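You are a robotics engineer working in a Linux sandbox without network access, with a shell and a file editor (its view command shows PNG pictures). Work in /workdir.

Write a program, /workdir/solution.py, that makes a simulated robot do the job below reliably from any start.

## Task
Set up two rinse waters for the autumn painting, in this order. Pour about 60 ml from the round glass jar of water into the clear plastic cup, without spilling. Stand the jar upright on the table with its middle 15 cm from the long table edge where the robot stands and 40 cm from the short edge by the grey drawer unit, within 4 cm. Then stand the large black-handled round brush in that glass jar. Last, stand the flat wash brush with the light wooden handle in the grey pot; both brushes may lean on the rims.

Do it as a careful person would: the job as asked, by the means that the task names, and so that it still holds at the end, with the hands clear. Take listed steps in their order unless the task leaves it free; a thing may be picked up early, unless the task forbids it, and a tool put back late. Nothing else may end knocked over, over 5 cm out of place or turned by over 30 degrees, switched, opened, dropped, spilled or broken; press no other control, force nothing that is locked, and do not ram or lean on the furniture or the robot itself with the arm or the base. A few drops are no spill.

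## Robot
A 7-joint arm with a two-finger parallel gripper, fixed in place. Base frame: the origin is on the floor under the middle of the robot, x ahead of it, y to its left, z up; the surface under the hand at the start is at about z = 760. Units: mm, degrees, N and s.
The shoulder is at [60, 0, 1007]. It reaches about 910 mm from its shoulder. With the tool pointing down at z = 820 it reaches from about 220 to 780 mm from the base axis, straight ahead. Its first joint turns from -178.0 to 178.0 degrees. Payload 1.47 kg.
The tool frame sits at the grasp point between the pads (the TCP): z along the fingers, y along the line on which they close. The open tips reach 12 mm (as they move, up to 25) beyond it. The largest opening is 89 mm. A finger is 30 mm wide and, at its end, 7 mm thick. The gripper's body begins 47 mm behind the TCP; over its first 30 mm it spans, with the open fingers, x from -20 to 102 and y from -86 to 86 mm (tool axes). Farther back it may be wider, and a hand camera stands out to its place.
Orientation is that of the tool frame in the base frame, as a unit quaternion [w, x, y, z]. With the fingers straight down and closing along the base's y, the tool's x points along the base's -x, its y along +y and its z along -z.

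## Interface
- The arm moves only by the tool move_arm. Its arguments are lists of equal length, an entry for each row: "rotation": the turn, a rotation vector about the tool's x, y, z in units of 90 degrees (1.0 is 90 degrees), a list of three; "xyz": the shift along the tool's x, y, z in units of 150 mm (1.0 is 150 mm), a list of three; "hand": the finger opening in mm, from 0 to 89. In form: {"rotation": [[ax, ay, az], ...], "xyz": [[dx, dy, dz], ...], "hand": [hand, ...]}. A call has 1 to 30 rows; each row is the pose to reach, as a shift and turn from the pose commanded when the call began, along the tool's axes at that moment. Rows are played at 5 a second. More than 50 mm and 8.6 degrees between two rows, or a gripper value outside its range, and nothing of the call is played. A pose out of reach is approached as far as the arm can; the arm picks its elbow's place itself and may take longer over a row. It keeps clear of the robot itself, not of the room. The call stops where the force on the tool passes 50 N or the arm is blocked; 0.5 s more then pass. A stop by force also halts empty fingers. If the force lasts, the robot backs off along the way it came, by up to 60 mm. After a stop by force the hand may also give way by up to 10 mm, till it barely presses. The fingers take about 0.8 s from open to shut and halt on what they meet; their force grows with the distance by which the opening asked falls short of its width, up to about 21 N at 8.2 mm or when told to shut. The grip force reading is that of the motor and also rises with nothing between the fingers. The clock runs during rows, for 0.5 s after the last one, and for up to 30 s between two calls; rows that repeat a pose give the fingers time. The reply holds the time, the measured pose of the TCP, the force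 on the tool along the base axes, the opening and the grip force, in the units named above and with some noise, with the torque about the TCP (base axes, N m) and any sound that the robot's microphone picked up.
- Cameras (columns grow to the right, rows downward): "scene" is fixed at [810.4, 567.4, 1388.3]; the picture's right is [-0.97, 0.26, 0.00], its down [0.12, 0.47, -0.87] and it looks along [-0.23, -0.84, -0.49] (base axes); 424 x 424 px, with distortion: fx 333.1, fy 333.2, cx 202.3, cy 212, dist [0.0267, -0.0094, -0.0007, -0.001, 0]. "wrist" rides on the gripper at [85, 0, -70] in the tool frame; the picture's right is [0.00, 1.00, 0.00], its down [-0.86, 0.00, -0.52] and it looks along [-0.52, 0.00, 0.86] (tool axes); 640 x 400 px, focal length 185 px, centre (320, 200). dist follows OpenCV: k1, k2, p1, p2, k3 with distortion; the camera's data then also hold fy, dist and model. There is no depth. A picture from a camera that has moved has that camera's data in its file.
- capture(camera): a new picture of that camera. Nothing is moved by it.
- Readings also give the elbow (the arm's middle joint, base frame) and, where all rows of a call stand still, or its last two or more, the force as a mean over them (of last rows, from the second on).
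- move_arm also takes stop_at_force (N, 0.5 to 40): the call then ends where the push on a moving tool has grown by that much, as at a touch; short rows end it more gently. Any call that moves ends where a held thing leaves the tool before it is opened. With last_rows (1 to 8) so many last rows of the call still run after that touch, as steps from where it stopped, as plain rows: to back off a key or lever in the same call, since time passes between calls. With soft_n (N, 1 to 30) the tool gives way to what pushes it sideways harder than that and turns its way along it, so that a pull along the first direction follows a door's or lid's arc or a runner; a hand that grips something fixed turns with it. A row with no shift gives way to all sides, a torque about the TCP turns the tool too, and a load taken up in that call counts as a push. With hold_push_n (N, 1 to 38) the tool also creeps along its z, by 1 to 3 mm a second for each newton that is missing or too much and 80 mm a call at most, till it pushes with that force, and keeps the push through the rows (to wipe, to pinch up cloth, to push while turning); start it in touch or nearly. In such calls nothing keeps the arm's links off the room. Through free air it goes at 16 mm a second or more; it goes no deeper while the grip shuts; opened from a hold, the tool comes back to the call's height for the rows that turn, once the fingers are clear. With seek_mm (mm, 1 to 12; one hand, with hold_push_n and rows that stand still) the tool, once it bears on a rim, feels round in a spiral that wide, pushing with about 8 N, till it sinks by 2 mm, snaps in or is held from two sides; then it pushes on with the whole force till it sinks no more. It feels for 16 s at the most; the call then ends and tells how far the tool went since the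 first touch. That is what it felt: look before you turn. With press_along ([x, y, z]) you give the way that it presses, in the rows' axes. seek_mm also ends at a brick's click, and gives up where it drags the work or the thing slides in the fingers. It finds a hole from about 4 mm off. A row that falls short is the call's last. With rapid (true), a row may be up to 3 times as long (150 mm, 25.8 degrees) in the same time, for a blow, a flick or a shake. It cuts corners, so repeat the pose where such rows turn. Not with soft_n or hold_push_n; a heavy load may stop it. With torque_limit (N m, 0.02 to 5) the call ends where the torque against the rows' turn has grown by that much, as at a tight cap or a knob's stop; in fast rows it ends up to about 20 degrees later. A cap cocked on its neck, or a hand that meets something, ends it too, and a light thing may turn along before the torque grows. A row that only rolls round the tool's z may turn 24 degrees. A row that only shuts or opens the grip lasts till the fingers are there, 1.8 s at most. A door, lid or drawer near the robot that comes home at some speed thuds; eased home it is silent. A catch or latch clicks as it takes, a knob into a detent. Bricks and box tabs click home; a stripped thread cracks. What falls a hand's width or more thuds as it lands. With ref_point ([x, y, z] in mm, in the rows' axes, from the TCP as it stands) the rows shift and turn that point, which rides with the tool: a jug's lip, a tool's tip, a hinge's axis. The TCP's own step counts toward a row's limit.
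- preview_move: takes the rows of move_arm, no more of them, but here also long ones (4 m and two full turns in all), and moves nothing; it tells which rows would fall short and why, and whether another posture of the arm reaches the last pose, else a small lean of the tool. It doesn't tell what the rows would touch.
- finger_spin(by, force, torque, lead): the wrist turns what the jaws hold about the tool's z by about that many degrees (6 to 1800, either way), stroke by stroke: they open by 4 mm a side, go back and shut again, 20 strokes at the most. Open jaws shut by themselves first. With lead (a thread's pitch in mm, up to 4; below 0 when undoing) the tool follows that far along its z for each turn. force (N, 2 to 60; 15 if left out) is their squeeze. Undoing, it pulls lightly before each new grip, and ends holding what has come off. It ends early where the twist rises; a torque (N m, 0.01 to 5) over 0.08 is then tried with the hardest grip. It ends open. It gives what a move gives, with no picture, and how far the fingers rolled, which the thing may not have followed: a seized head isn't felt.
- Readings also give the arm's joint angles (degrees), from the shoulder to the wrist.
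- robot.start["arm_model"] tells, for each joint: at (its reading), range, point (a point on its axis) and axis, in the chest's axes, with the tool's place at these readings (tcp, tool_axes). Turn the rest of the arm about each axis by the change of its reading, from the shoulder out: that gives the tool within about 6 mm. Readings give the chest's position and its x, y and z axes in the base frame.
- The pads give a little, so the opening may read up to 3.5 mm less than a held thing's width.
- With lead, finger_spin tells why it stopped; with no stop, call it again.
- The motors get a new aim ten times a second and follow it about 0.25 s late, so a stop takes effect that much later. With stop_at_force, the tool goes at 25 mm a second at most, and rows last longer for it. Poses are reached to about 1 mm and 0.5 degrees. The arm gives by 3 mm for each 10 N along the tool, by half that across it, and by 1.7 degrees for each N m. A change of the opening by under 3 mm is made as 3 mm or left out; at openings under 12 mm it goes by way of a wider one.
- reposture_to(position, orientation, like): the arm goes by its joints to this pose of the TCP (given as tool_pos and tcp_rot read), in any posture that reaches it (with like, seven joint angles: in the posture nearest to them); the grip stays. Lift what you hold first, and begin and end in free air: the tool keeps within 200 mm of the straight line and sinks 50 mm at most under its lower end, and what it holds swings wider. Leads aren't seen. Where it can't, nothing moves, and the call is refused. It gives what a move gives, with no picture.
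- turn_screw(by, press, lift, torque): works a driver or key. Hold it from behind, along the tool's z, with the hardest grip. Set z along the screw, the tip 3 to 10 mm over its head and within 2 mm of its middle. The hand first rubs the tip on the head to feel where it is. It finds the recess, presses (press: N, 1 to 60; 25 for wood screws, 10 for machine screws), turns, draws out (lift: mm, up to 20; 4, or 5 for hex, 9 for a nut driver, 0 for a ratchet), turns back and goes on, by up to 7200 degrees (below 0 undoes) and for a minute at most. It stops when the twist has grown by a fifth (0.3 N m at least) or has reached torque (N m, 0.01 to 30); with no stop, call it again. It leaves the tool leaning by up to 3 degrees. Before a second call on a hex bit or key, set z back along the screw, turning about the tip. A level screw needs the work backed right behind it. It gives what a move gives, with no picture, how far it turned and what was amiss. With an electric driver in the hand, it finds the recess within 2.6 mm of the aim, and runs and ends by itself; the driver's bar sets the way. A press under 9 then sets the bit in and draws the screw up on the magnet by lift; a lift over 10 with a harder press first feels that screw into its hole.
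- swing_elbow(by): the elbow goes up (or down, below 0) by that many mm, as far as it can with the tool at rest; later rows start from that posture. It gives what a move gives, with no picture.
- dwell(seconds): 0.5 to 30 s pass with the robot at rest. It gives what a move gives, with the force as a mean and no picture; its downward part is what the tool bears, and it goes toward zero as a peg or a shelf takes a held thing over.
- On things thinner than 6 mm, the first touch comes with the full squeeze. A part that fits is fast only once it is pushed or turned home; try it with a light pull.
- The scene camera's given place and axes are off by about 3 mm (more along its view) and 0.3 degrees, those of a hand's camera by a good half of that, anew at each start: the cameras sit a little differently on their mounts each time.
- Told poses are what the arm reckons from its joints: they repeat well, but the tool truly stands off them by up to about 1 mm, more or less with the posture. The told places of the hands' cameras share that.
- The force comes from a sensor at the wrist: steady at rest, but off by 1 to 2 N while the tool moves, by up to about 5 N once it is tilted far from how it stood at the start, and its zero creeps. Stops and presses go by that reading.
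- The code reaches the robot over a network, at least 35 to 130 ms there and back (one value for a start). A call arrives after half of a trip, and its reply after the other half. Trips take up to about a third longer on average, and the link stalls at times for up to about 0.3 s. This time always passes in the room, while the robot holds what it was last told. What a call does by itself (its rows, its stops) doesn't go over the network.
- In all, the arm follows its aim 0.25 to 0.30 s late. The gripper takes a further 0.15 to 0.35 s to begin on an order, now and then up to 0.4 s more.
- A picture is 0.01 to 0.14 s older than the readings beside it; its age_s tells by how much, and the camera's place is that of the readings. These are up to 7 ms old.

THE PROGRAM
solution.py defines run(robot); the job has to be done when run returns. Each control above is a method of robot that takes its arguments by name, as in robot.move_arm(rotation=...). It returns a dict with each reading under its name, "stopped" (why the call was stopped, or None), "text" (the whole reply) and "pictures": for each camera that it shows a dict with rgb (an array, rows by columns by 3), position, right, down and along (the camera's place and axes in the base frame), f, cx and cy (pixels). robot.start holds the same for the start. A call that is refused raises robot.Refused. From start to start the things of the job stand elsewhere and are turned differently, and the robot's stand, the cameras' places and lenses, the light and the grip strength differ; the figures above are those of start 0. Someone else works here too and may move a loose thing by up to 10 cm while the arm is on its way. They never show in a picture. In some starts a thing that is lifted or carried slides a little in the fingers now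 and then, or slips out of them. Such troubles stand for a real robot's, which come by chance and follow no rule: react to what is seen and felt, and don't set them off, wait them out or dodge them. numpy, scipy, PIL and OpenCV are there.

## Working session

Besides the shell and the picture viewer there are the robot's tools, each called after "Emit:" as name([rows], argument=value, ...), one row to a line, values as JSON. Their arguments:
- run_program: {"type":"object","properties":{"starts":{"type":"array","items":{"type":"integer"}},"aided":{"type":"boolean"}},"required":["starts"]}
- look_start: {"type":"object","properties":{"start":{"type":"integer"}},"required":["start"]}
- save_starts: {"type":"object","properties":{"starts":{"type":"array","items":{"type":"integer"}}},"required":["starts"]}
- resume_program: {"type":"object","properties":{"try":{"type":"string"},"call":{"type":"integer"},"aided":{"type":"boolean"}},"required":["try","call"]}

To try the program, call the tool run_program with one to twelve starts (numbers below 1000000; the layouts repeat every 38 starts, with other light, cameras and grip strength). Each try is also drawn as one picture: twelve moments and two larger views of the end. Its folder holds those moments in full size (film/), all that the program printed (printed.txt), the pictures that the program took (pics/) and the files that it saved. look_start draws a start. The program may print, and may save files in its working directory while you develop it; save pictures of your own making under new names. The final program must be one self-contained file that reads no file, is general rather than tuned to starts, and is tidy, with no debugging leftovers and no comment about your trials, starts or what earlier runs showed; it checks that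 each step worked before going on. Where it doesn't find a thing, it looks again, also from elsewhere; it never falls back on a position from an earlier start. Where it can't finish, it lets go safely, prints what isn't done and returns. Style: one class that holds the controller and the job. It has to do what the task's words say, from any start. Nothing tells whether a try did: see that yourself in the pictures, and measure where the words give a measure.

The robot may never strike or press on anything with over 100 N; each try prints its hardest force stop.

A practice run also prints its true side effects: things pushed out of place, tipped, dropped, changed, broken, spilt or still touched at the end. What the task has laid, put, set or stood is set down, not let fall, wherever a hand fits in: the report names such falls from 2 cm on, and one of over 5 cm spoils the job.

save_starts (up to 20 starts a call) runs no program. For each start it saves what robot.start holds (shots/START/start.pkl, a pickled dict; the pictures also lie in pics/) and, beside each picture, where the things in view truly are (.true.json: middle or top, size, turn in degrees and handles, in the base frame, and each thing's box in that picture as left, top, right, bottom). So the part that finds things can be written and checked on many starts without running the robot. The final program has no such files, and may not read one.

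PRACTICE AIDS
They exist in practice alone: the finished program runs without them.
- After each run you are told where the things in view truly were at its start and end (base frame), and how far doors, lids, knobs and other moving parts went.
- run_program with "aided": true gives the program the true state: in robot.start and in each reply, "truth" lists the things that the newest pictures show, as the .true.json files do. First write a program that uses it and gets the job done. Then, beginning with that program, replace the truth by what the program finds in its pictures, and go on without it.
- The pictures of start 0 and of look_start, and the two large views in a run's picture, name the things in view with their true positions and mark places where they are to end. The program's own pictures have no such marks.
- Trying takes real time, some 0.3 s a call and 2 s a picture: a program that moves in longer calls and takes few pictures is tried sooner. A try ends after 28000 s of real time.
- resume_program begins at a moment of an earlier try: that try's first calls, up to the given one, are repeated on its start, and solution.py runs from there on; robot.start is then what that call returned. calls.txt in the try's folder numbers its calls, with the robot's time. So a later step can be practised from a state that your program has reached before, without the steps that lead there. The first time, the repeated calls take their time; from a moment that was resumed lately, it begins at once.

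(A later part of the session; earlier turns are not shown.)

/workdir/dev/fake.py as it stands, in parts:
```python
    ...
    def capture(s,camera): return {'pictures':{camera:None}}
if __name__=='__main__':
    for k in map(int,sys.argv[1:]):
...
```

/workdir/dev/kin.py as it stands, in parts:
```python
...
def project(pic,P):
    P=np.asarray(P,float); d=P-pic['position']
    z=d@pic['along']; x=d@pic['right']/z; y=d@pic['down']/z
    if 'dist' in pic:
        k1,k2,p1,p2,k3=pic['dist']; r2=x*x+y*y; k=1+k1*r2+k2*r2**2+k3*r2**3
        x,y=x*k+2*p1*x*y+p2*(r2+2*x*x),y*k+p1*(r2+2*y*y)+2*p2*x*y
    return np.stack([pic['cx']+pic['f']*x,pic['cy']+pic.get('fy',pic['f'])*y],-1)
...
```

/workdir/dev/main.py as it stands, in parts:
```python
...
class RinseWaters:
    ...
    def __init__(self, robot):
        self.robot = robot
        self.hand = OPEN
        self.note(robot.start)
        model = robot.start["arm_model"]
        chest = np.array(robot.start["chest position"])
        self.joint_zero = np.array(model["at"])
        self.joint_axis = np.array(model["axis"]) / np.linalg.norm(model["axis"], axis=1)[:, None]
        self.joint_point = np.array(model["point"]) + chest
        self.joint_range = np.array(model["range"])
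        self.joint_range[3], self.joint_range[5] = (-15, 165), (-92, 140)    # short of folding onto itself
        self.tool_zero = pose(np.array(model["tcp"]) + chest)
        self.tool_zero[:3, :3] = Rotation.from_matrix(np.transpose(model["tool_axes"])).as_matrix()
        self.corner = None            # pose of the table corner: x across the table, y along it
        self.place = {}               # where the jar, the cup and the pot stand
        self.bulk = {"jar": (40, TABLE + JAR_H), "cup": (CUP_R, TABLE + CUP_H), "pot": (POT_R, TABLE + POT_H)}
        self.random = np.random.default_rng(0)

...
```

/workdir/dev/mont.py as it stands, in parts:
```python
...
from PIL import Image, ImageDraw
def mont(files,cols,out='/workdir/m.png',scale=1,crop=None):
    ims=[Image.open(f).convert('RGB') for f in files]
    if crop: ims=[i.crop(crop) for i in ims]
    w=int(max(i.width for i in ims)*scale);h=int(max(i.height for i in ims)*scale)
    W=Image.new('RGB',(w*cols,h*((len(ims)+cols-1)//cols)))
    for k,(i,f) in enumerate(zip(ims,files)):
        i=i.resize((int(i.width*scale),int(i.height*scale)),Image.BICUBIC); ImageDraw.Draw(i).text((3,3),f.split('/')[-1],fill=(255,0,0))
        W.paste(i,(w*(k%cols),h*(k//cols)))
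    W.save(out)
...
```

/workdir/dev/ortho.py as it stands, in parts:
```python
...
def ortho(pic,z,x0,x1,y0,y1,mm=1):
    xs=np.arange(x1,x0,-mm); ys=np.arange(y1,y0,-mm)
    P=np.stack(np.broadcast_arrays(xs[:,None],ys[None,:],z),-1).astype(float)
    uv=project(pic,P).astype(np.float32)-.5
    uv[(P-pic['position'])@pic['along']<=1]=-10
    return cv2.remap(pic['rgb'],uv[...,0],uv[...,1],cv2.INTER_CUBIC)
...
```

View /workdir/runs/009_start2/film.png

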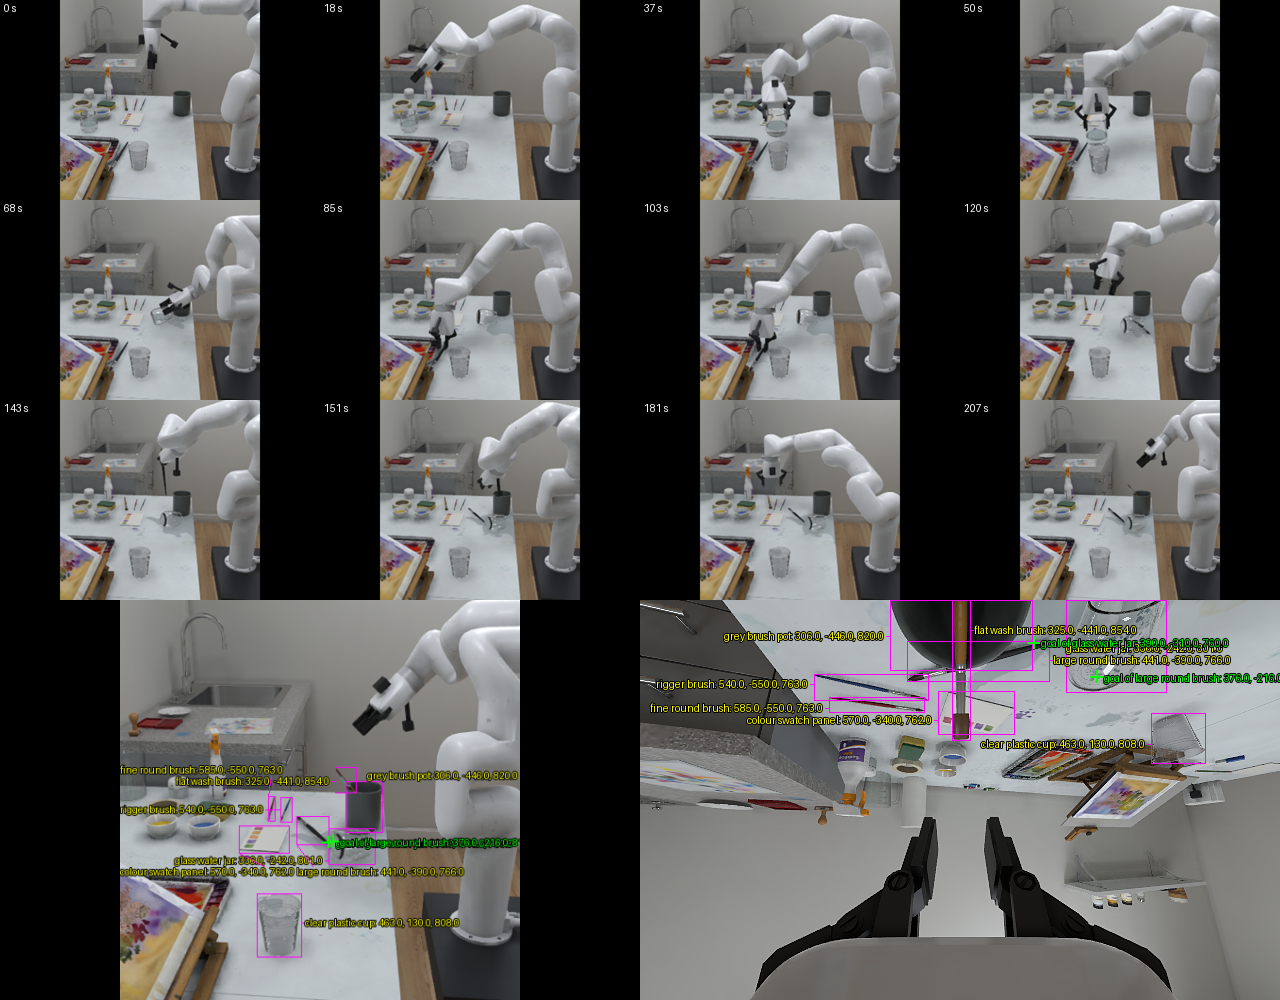

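```bash
cd /workdir; cat > dev/lg.py <<'E'
import pickle,sys,cv2,numpy as np
np.set_printoptions(precision=1,suppress=True,linewidth=170)
def load(run):
    L=pickle.load(open(f'/workdir/runs/{run}/log.pkl','rb'))
    for e in L:
        e['pic']['rgb']=cv2.imdecode(e['pic']['rgb'],1)
        for k in ('position','right','down','along'): e['pic'][k]=np.array(e['pic'][k],float)
    return L
def sheet(L,idx,cols=3,scale=1,out='/workdir/m.png'):
    ims=[]
    for i in idx:
        im=np.zeros((400,640,3),np.uint8); r=L[i]['pic']['rgb'][:400,:,::-1]; im[:,:r.shape[1]]=r
        im=cv2.resize(im,None,fx=scale,fy=scale,interpolation=cv2.INTER_CUBIC if scale>1 else cv2.INTER_AREA); cv2.putText(im,f"{i} n{L[i]['n']} {L[i]['tag'][1]}",(4,14),0,.5,(0,0,255)); ims.append(im)
    while len(ims)%cols: ims.append(ims[0]*0)
    cv2.imwrite(out,np.vstack([np.hstack(ims[i:i+cols]) for i in range(0,len(ims),cols)]))
if __name__=='__main__':
    L=load(sys.argv[1])
    if len(sys.argv)>2: sheet(L,[int(a) for a in sys.argv[4:]],int(sys.argv[2]),float(sys.argv[3]))
    else:
        prev={}
        for i,e in enumerate(L):
            ch=[]
            for k,t in e['truth'].items():
                v=(tuple(t['centre']),t.get('yaw'),t.get('tilt'))
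                if prev.get(k)!=v: ch.append(f"{k} {np.array(v[0])} y{v[1]:.0f} t{v[2]}")
                prev[k]=v
            print(i,e['n'],'t%.0f'%e['reply']['t'],e['tag'][1],e['tool'][:3,3].round(),'gap',e['gap'],'|','; '.join(ch))
E
python3 dev/lg.py 009_start2; sed -n 72,104p runs/009_start2/calls.txt | cut -c1-200
```

```text
0 2 t6 survey [ 400. -150. 1150.] gap 88.7 | jar [ 764. -199.  808.] y20 t0; cup [474.  86. 808.] y140 t0; pot [ 306. -446.  820.] y-104 t0; round brush [567.  25. 766.] y82 t0; flat brush [ 648. -551.  766.] y104 t0
1 4 t11 view [ 293. -505. 1076.] gap 88.7 | 
2 6 t15 view [ 368. -199. 1077.] gap 88.7 | 
3 8 t18 view [ 685. -147. 1063.] gap 88.7 | 
4 11 t22 take_jar [ 600. -254. 1059.] gap 88.7 | 
5 13 t24 take_jar [ 667. -231.  912.] gap 88.7 | 
6 15 t25 take_jar [ 720. -214.  873.] gap 88.7 | 
7 17 t26 take_jar [ 768. -197.  840.] gap 88.7 | 
8 20 t30 pour [ 768. -197.  876.] gap 78.5 | jar [ 764. -198.  843.] y21 t0
9 23 t37 pour [484.  50. 969.] gap 78.5 | jar [485.  46. 935.] y108 t0
10 25 t40 pour [483.  48. 927.] gap 78.5 | jar [490.  21. 905.] y109 t44
11 28 t44 pour [483.  50. 921.] gap 78.5 | jar [491.  22. 903.] y110 t48
12 30 t50 pour [484.  48. 927.] gap 74.1 | jar [488.  33. 886.] y113 t20; cup [467. 113. 811.] y138 t7
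13 33 t53 pour [483.  49. 921.] gap 74.1 | jar [487.  31. 883.] y113 t15; cup [468. 112. 810.] y138 t4
14 36 t57 park_jar [483.  50. 956.] gap 73.1 | jar [478.  67. 915.] y123 t62; cup [463. 130. 808.] y140 t0
15 45 t72 park_jar [ 334. -320. 1009.] gap 88.7 | jar [ 385. -296.  802.] y122 t98
16 48 t76 view [ 470.  -88. 1027.] gap 88.7 | 
17 52 t81 take_brush [558. -33. 912.] gap 88.7 | 
18 54 t83 take_brush [560. -28. 818.] gap 21.8 | 
19 62 t93 view [ 471.  -88. 1028.] gap 88.7 | 
20 66 t98 take_brush [558. -33. 914.] gap 88.7 | 
21 68 t100 take_brush [560. -28. 817.] gap 21.8 | 
22 73 t105 take_brush [560. -23. 788.] gap 10.5 | 
23 75 t108 stand_brush [ 560.  -24. 1058.] gap 10.5 | round brush [ 567.   24. 1037.] y82 t1
24 77 t111 stand_brush [ 372. -317. 1090.] gap 10.5 | round brush [ 367. -326. 1038.] y60 t75
25 78 t111 attempt [ 372. -317. 1090.] gap 10.5 | 
26 83 t120 view [ 472.  -88. 1027.] gap 88.7 | jar [ 354. -206.  802.] y102 t98; round brush [ 318. -292.  766.] y118 t90
27 87 t127 take_brush [ 283. -226.  912.] gap 88.7 | 
28 89 t129 take_brush [ 289. -236.  818.] gap 22.4 | jar [ 384. -330.  802.] y-57 t98; round brush [ 310. -300.  766.] y119 t90
29 94 t134 take_brush [ 284. -254.  790.] gap 9.9 | jar [ 364. -291.  802.] y-60 t98; round brush [ 311. -299.  766.] y119 t88
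30 96 t137 stand_brush [ 284. -254. 1061.] gap 9.9 | jar [ 360. -276.  801.] y-66 t98; round brush [ 310. -301. 1037.] y118 t88
31 98 t143 stand_brush [ 397. -316. 1093.] gap 9.9 | round brush [ 403. -324. 1037.] y-60 t89
32 99 t143 attempt [ 397. -316. 1093.] gap 9.9 | 
33 101 t146 stand_brush [ 404. -327.  943.] gap 9.9 | jar [ 338. -245.  802.] y-60 t98; round brush [ 404. -326.  886.] y-60 t89
34 103 t148 stand_brush [ 400. -321.  928.] gap 9.9 | round brush [ 400. -320.  870.] y-60 t89
35 106 t151 stand_brush [ 386. -296.  981.] gap 31.6 | jar [ 336. -242.  801.] y-60 t98; round brush [ 441. -390.  766.] y-59 t90
36 109 t156 view [ 461. -535. 1028.] gap 31.6 | 
37 113 t162 take_brush [ 610. -464.  912.] gap 88.7 | 
38 115 t163 take_brush [ 632. -486.  818.] gap 34.0 | flat brush [ 629. -574.  766.] y104 t0
39 120 t174 view [ 462. -534. 1029.] gap 88.7 | 
40 124 t181 take_brush [ 592. -486.  915.] gap 88.7 | 
41 126 t183 take_brush [ 612. -510.  816.] gap 34.0 | 
42 131 t188 take_brush [ 614. -515.  787.] gap 9.5 | flat brush [ 630. -574.  766.] y104 t1
43 133 t192 stand_brush [ 513. -419. 1058.] gap 9.5 | flat brush [ 527. -478. 1037.] y104 t1
44 135 t197 stand_brush [ 354. -433. 1108.] gap 9.5 | flat brush [ 351. -434. 1045.] y16 t67
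45 136 t197 attempt [ 354. -433. 1108.] gap 9.5 | 
46 138 t200 stand_brush [ 348. -433.  931.] gap 9.5 | flat brush [ 334. -437.  869.] y15 t57
47 140 t202 stand_brush [ 342. -437.  919.] gap 9.5 | flat brush [ 328. -440.  857.] y15 t57
48 143 t205 stand_brush [ 311. -445.  969.] gap 32.3 | flat brush [ 325. -441.  854.] y16 t54
72 105.0 s move_arm
73 105.1 s capture
74 108.0 s move_arm
75 108.1 s capture
76 111.3 s move_arm
77 111.4 s capture
78 111.5 s capture
79 113.5 s move_arm
80 115.4 s move_arm
81 116.6 s move_arm
82 120.1 s move_arm
83 120.2 s capture
84 121.5 s move_arm
85 125.4 s reposture_to
86 126.8 s move_arm
87 126.9 s capture
88 128.7 s move_arm
89 128.8 s capture
90 129.9 s move_arm
91 131.6 s move_arm
92 132.4 s move_arm
93 133.8 s move_arm
94 133.9 s capture
95 136.8 s move_arm
96 136.9 s capture
97 142.7 s move_arm
98 142.8 s capture
99 142.9 s capture
100 145.6 s move_arm
101 145.7 s capture
102 147.5 s move_arm
103 147.6 s capture
104 149.1 s move_arm
```

```bash
cd /workdir; python3 dev/lg.py 009_start2 3 1 7 8 9 10 11 12 13 14 24; for s in 0 1 7; do python3 dev/lg.py 009_start$s | sed -n '8,16p'; done; python3 - <<'E'
import sys; sys.path.insert(0,'dev')
import lg
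for s in (0,1,2,7):
    L=lg.load('009_start%d'%s); print(s,[ (e['reply']['grasp_force'],e['reply']['wrist_torque']) for e in L[8:15:2]])
E
```

```text
7 17 t26 take_jar [944.  15. 842.] gap 88.8 | 
8 20 t30 pour [943.  17. 874.] gap 78.8 | jar [943.  17. 842.] y151 t0
9 23 t39 pour [ 349. -306.  971.] gap 77.5 | jar [ 348. -306.  934.] y170 t1
10 25 t42 pour [ 349. -307.  928.] gap 77.5 | jar [ 330. -325.  903.] y161 t44
11 28 t46 pour [ 349. -306.  924.] gap 77.5 | jar [ 328. -326.  901.] y159 t49
12 30 t51 pour [ 348. -307.  928.] gap 77.5 | jar [ 329. -325.  903.] y161 t44
13 33 t55 pour [ 349. -306.  924.] gap 77.5 | jar [ 328. -326.  901.] y159 t48
14 36 t58 park_jar [ 348. -306.  956.] gap 77.5 | jar [ 348. -306.  919.] y170 t2
15 44 t69 park_jar [ 276. -422.  999.] gap 88.8 | jar [ 340. -405.  808.] y140 t0
7 17 t23 take_jar [ 791. -151.  841.] gap 88.7 | 
8 20 t27 pour [ 790. -151.  876.] gap 79.2 | jar [ 787. -150.  843.] y-8 t0
9 23 t35 pour [258. -88. 970.] gap 79.2 | jar [257. -91. 938.] y79 t0
10 25 t38 pour [258. -88. 927.] gap 79.2 | jar [ 251. -111.  906.] y81 t45
11 28 t41 pour [258. -86. 922.] gap 79.2 | jar [ 251. -112.  903.] y81 t50
12 30 t47 pour [258. -88. 926.] gap 79.2 | jar [ 252. -111.  905.] y81 t45
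13 33 t50 pour [258. -87. 922.] gap 79.2 | jar [ 251. -112.  904.] y81 t50
14 36 t54 park_jar [258. -85. 957.] gap 79.2 | jar [258. -88. 924.] y79 t0
15 45 t75 park_jar [ 354. -200. 1009.] gap 88.3 | jar [ 339. -256.  808.] y-101 t0
7 17 t22 take_jar [780.  67. 841.] gap 88.7 | 
8 20 t26 pour [781.  67. 876.] gap 79.2 | jar [777.  65. 842.] y-116 t0
9 23 t34 pour [348. 164. 970.] gap 79.2 | jar [350. 161. 937.] y-19 t0
10 25 t37 pour [348. 163. 926.] gap 79.2 | jar [362. 140. 905.] y-9 t45
11 28 t40 pour [348. 165. 922.] gap 79.2 | jar [362. 140. 903.] y-7 t49
12 30 t46 pour [348. 164. 926.] gap 79.2 | jar [361. 141. 905.] y-11 t41
13 33 t49 pour [348. 164. 921.] gap 79.2 | jar [361. 140. 902.] y-9 t46
14 36 t52 park_jar [348. 164. 957.] gap 79.2 | jar [350. 161. 923.] y-19 t4
15 44 t65 park_jar [ 374. -109. 1009.] gap 88.7 | jar [390. -53. 808.] y-63 t0
0 [(20.5, [0.16, -0.11, 0.24]), (17.9, [0.1, -0.06, 0.01]), (17.8, [0.14, -0.01, 0.05]), (18.0, [0.14, 0.02, 0.29])]
1 [(28.1, [-0.03, -0.05, -0.03]), (27.4, [0.07, 0.0, 0.0]), (27.3, [0.05, -0.03, 0.0]), (27.5, [0.1, -0.02, 0.01])]
2 [(27.8, [0.03, -0.1, -0.04]), (27.7, [0.17, 0.05, 0.01]), (25.6, [0.06, 0.03, 0.0]), (24.2, [-0.05, -0.03, -0.03])]
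7 [(22.9, [0.0, -0.22, -0.09]), (22.1, [0.08, 0.06, 0.02]), (22.6, [0.01, 0.02, 0.0]), (22.5, [0.1, 0.01, 0.02])]
```

View /workdir/m.png

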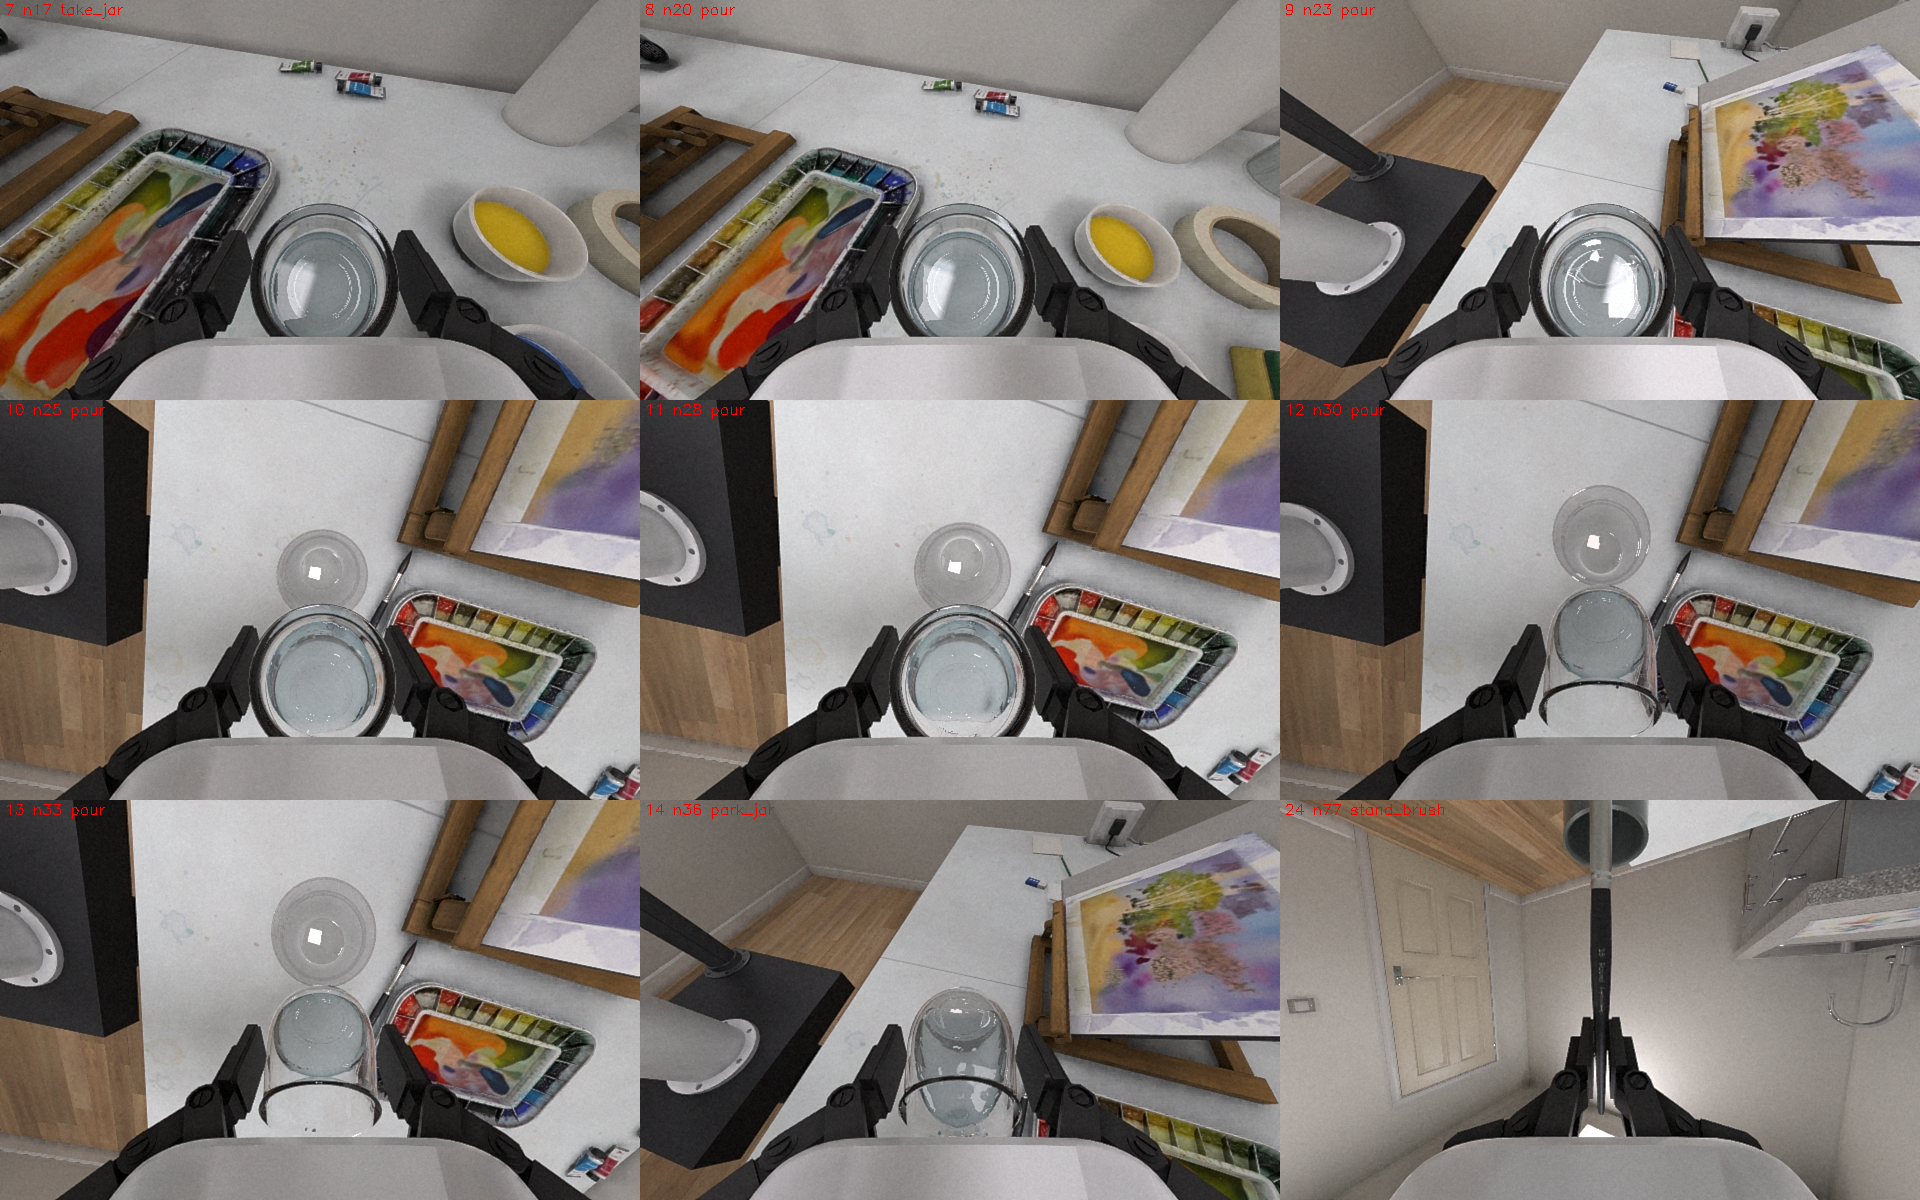

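```bash
cd /workdir; python3 - <<'E'
import sys; sys.path.insert(0,'dev')
import lg,cv2,numpy as np
from ortho import ortho
L=lg.load('009_start2')
lg.sheet(L,[16,17,18,20,21,22],3,1)
a=cv2.imread('m.png')
ims=[cv2.resize(ortho(L[i]['pic'],z,520,640,-110,150,.4),(640,300))[...,::-1] for i,z in ((17,766),(20,766),(17,780))]
cv2.imwrite('m.png',np.vstack([a,np.hstack(ims)]))
for i in (17,18,20,21,22): print(L[i]['reply']['contact_force'])
E
```

```text
[0.1, -0.1, -0.1]
[0.1, -0.1, -0.1]
[-0.1, -0.2, 0.2]
[-0.1, 0.1, 0.1]
[-0.1, 0.1, 0.0]
```

View /workdir/m.png

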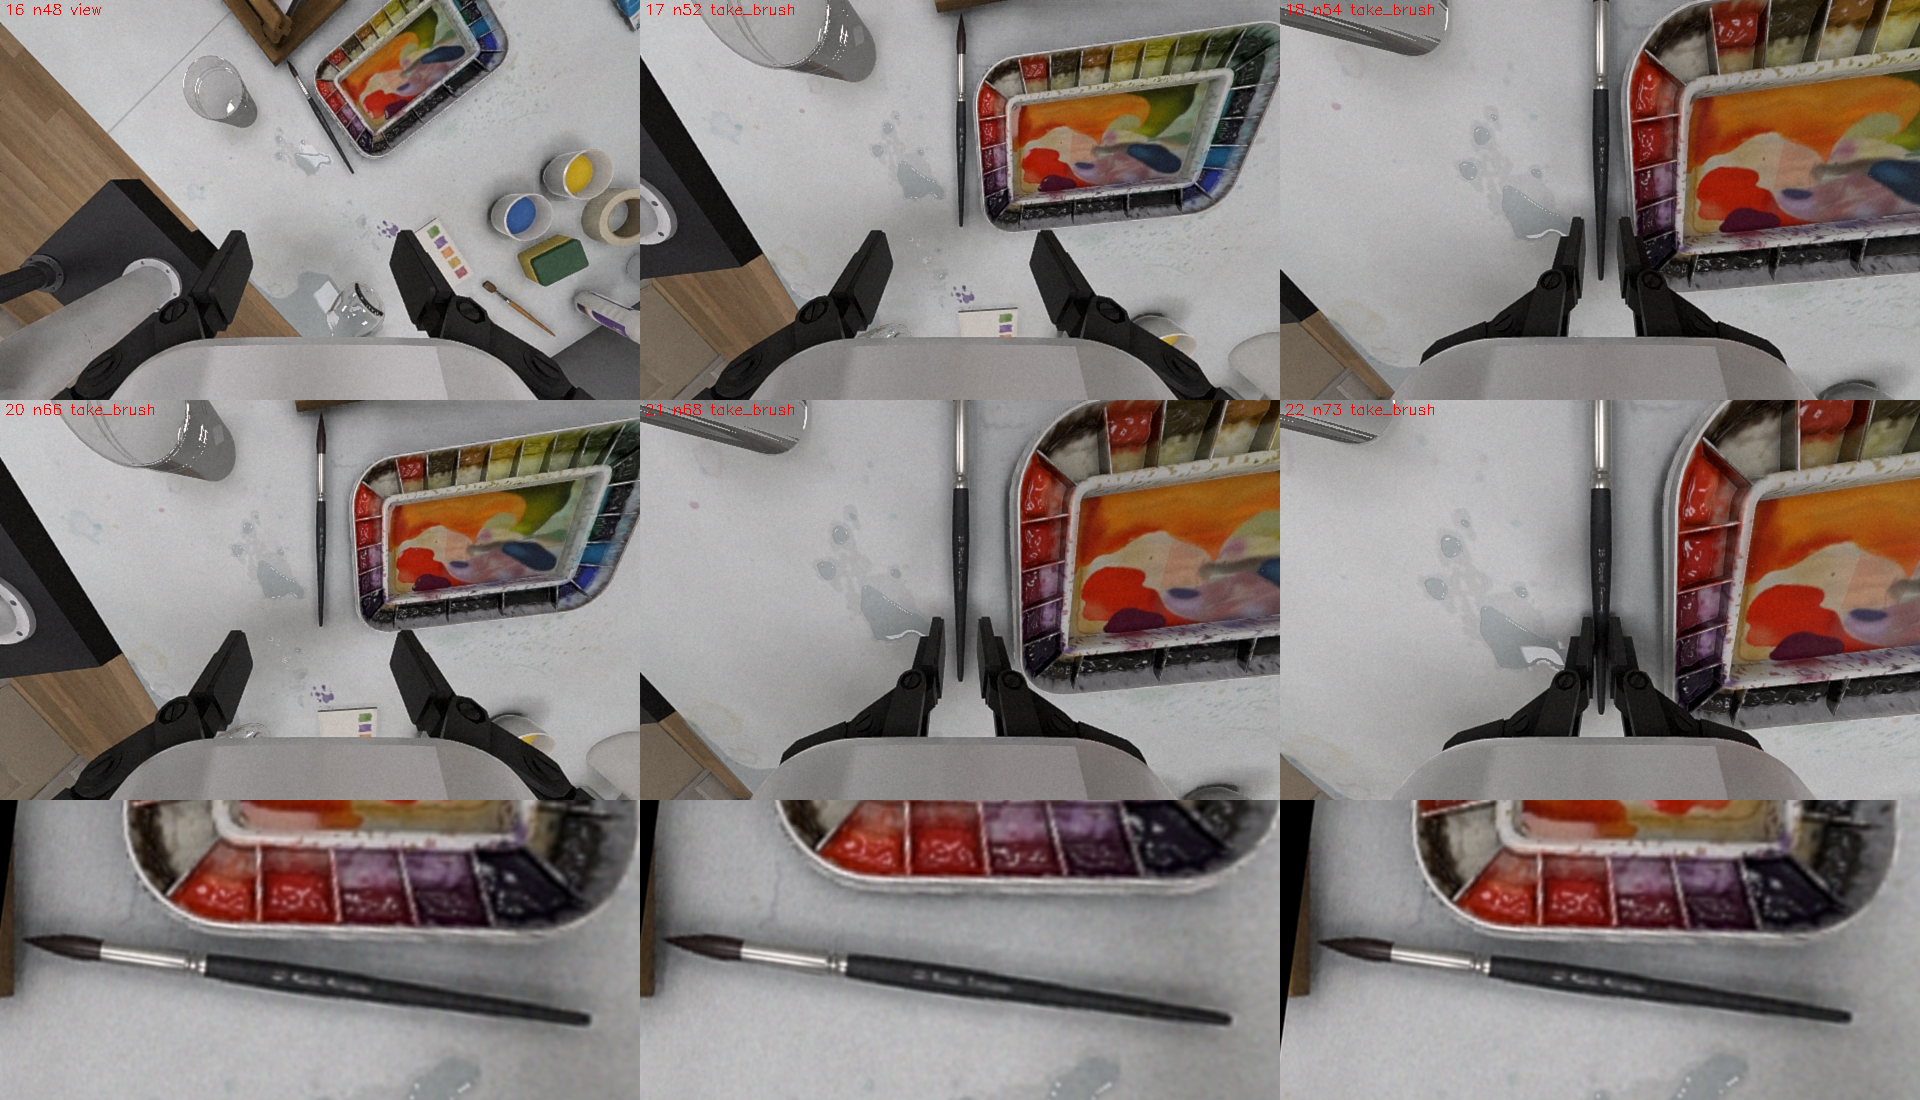

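```bash
cd /workdir; python3 - <<'E'
import sys; sys.path.insert(0,'dev')
import lg,cv2,numpy as np,kin
L=lg.load('009_start2')
ims=[]
for i in (20,21,24):
    e=L[i]; T=e['tool']
    ys=np.arange(-90,90,.3); zs=np.arange(40,-80,-.3)
    P=np.stack(np.broadcast_arrays(15.,ys[None,:],zs[:,None],1.),-1)@T.T
    uv=kin.project(e['pic'],P[...,:3]).astype(np.float32)-.5
    im=cv2.remap(e['pic']['rgb'],uv[...,0],uv[...,1],cv2.INTER_CUBIC)
    im=(255*(im/255.)**.55).astype(np.uint8)
    for y in range(-80,81,10):
        for z in range(30,-71,-10): cv2.circle(im,(int((y+90)/.3),int((40-z)/.3)),2 if y==0 or z==0 else 1,(255,0,0),-1)
    ims.append(im[...,::-1])
cv2.imwrite('m.png',np.hstack(ims))
E
for s in 0 1 7; do python3 dev/lg.py 009_start$s | sed -n '16,60p' | cut -c1-150| grep -v '| $'; done
```

```text
15 44 t69 park_jar [ 276. -422.  999.] gap 88.8 | jar [ 340. -405.  808.] y140 t0
23 74 t104 stand_brush [ 510. -124. 1059.] gap 10.5 | round brush [ 517.  -76. 1037.] y82 t0
24 76 t108 stand_brush [ 321. -422. 1088.] gap 10.5 | round brush [ 315. -429. 1037.] y45 t75
26 79 t111 stand_brush [ 314. -430.  937.] gap 10.5 | round brush [ 315. -431.  884.] y45 t65
27 81 t112 stand_brush [ 319. -427.  927.] gap 10.5 | round brush [ 319. -427.  874.] y45 t65
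28 84 t116 stand_brush [ 343. -401.  970.] gap 32.0 | round brush [ 314. -423.  866.] y38 t83
31 93 t129 take_brush [ 572. -583.  820.] gap 33.5 | flat brush [ 587. -700.  766.] y86 t0
35 112 t158 view [ 422. -589. 1026.] gap 88.8 | flat brush [ 587. -700.  766.] y85 t0
15 45 t75 park_jar [ 354. -200. 1009.] gap 88.3 | jar [ 339. -256.  808.] y-101 t0
23 75 t112 stand_brush [ 510.   27. 1059.] gap 10.4 | round brush [ 517.   74. 1036.] y82 t0
24 77 t116 stand_brush [ 322. -274. 1088.] gap 10.4 | round brush [ 316. -281. 1036.] y45 t75
25 78 t116 attempt [ 322. -274. 1088.] gap 10.4 | round brush [ 316. -280. 1036.] y45 t75
26 80 t118 stand_brush [ 314. -280.  936.] gap 10.4 | round brush [ 313. -280.  883.] y45 t65
27 82 t120 stand_brush [ 318. -277.  927.] gap 10.4 | round brush [ 317. -278.  874.] y45 t65
28 85 t123 stand_brush [ 344. -251.  970.] gap 31.9 | round brush [ 317. -279.  866.] y45 t56
32 99 t143 take_brush [ 449. -478.  789.] gap 9.7 | flat brush [ 448. -417.  766.] y-89 t1
33 101 t146 stand_brush [ 414. -434. 1059.] gap 9.7 | flat brush [ 413. -374. 1036.] y-90 t0
34 103 t150 stand_brush [ 244. -441. 1109.] gap 9.7 | flat brush [ 247. -439. 1044.] y-149 t67
36 106 t153 stand_brush [ 248. -437.  932.] gap 9.7 | flat brush [ 260. -429.  868.] y-150 t56
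37 108 t155 stand_brush [ 256. -433.  920.] gap 9.7 | flat brush [ 268. -425.  857.] y-150 t56
38 111 t158 stand_brush [ 281. -418.  970.] gap 32.5 | flat brush [ 266. -425.  854.] y-150 t54
15 44 t65 park_jar [ 374. -109. 1009.] gap 88.7 | jar [390. -53. 808.] y-63 t0
18 53 t79 take_brush [559. 222. 817.] gap 22.4 | round brush [479. 248. 766.] y82 t0
22 69 t99 take_brush [473. 201. 788.] gap 10.4 | round brush [480. 248. 766.] y82 t0
23 71 t102 stand_brush [ 471.  199. 1060.] gap 10.4 | round brush [ 478.  247. 1037.] y82 t0
24 73 t105 stand_brush [ 383.  -78. 1088.] gap 10.4 | round brush [ 381.  -87. 1035.] y74 t75
26 76 t108 stand_brush [381. -87. 935.] gap 10.4 | round brush [381. -87. 882.] y74 t65
27 78 t110 stand_brush [382. -84. 927.] gap 10.4 | round brush [382. -84. 875.] y75 t65
28 81 t112 stand_brush [392. -48. 969.] gap 32.5 | round brush [381. -83. 866.] y74 t56
33 97 t134 stand_brush [ 543. -258. 1057.] gap 9.2 | flat brush [ 546. -318. 1036.] y-87 t1
34 99 t137 stand_brush [ 482. -154. 1109.] gap 9.2 | flat brush [ 480. -158. 1044.] y-119 t68
35 100 t137 attempt [ 482. -154. 1109.] gap 9.2 | flat brush [ 480. -158. 1045.] y-119 t68
36 102 t140 stand_brush [ 478. -158.  931.] gap 9.2 | flat brush [ 471. -171.  869.] y-120 t57
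37 104 t142 stand_brush [ 476. -166.  920.] gap 9.2 | flat brush [ 468. -178.  857.] y-120 t57
38 107 t145 stand_brush [ 460. -191.  970.] gap 32.0 | flat brush [ 468. -179.  854.] y-120 t54
```

View /workdir/m.png

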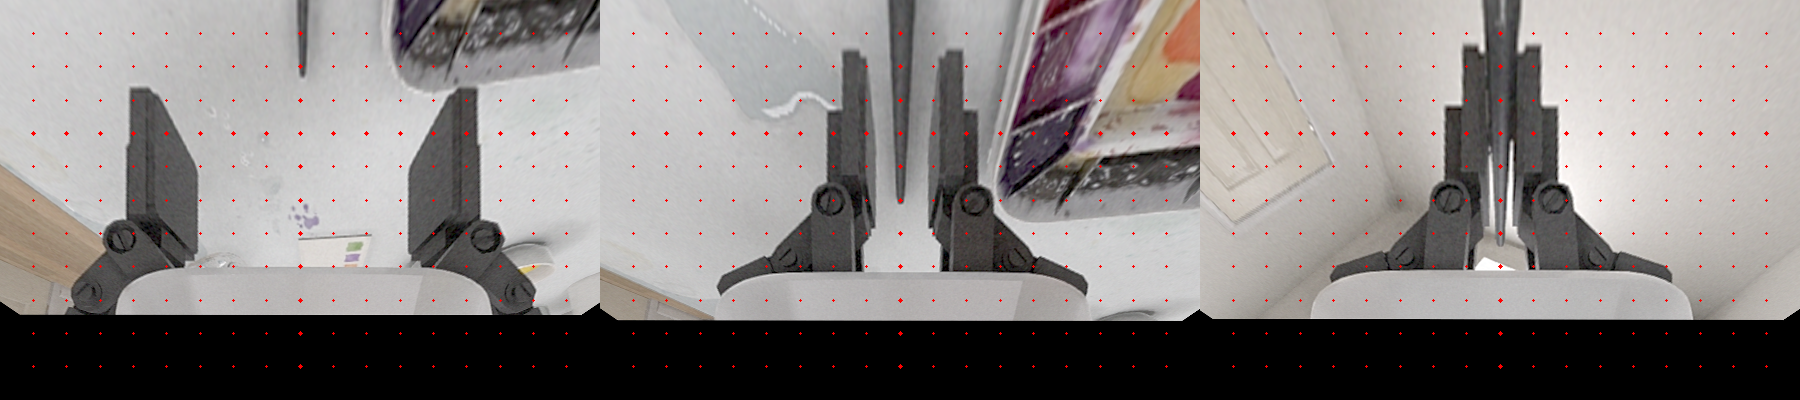

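```bash
cd /workdir; python3 - <<'E'
import sys; sys.path.insert(0,'dev')
import lg,cv2,numpy as np
A=[]
for s in (0,1,7):
    L=lg.load('009_start%d'%s); A+=[L[8],L[13],L[16]]
lg.sheet(A,range(9),3,1)
E
```

```text
(no output)
```

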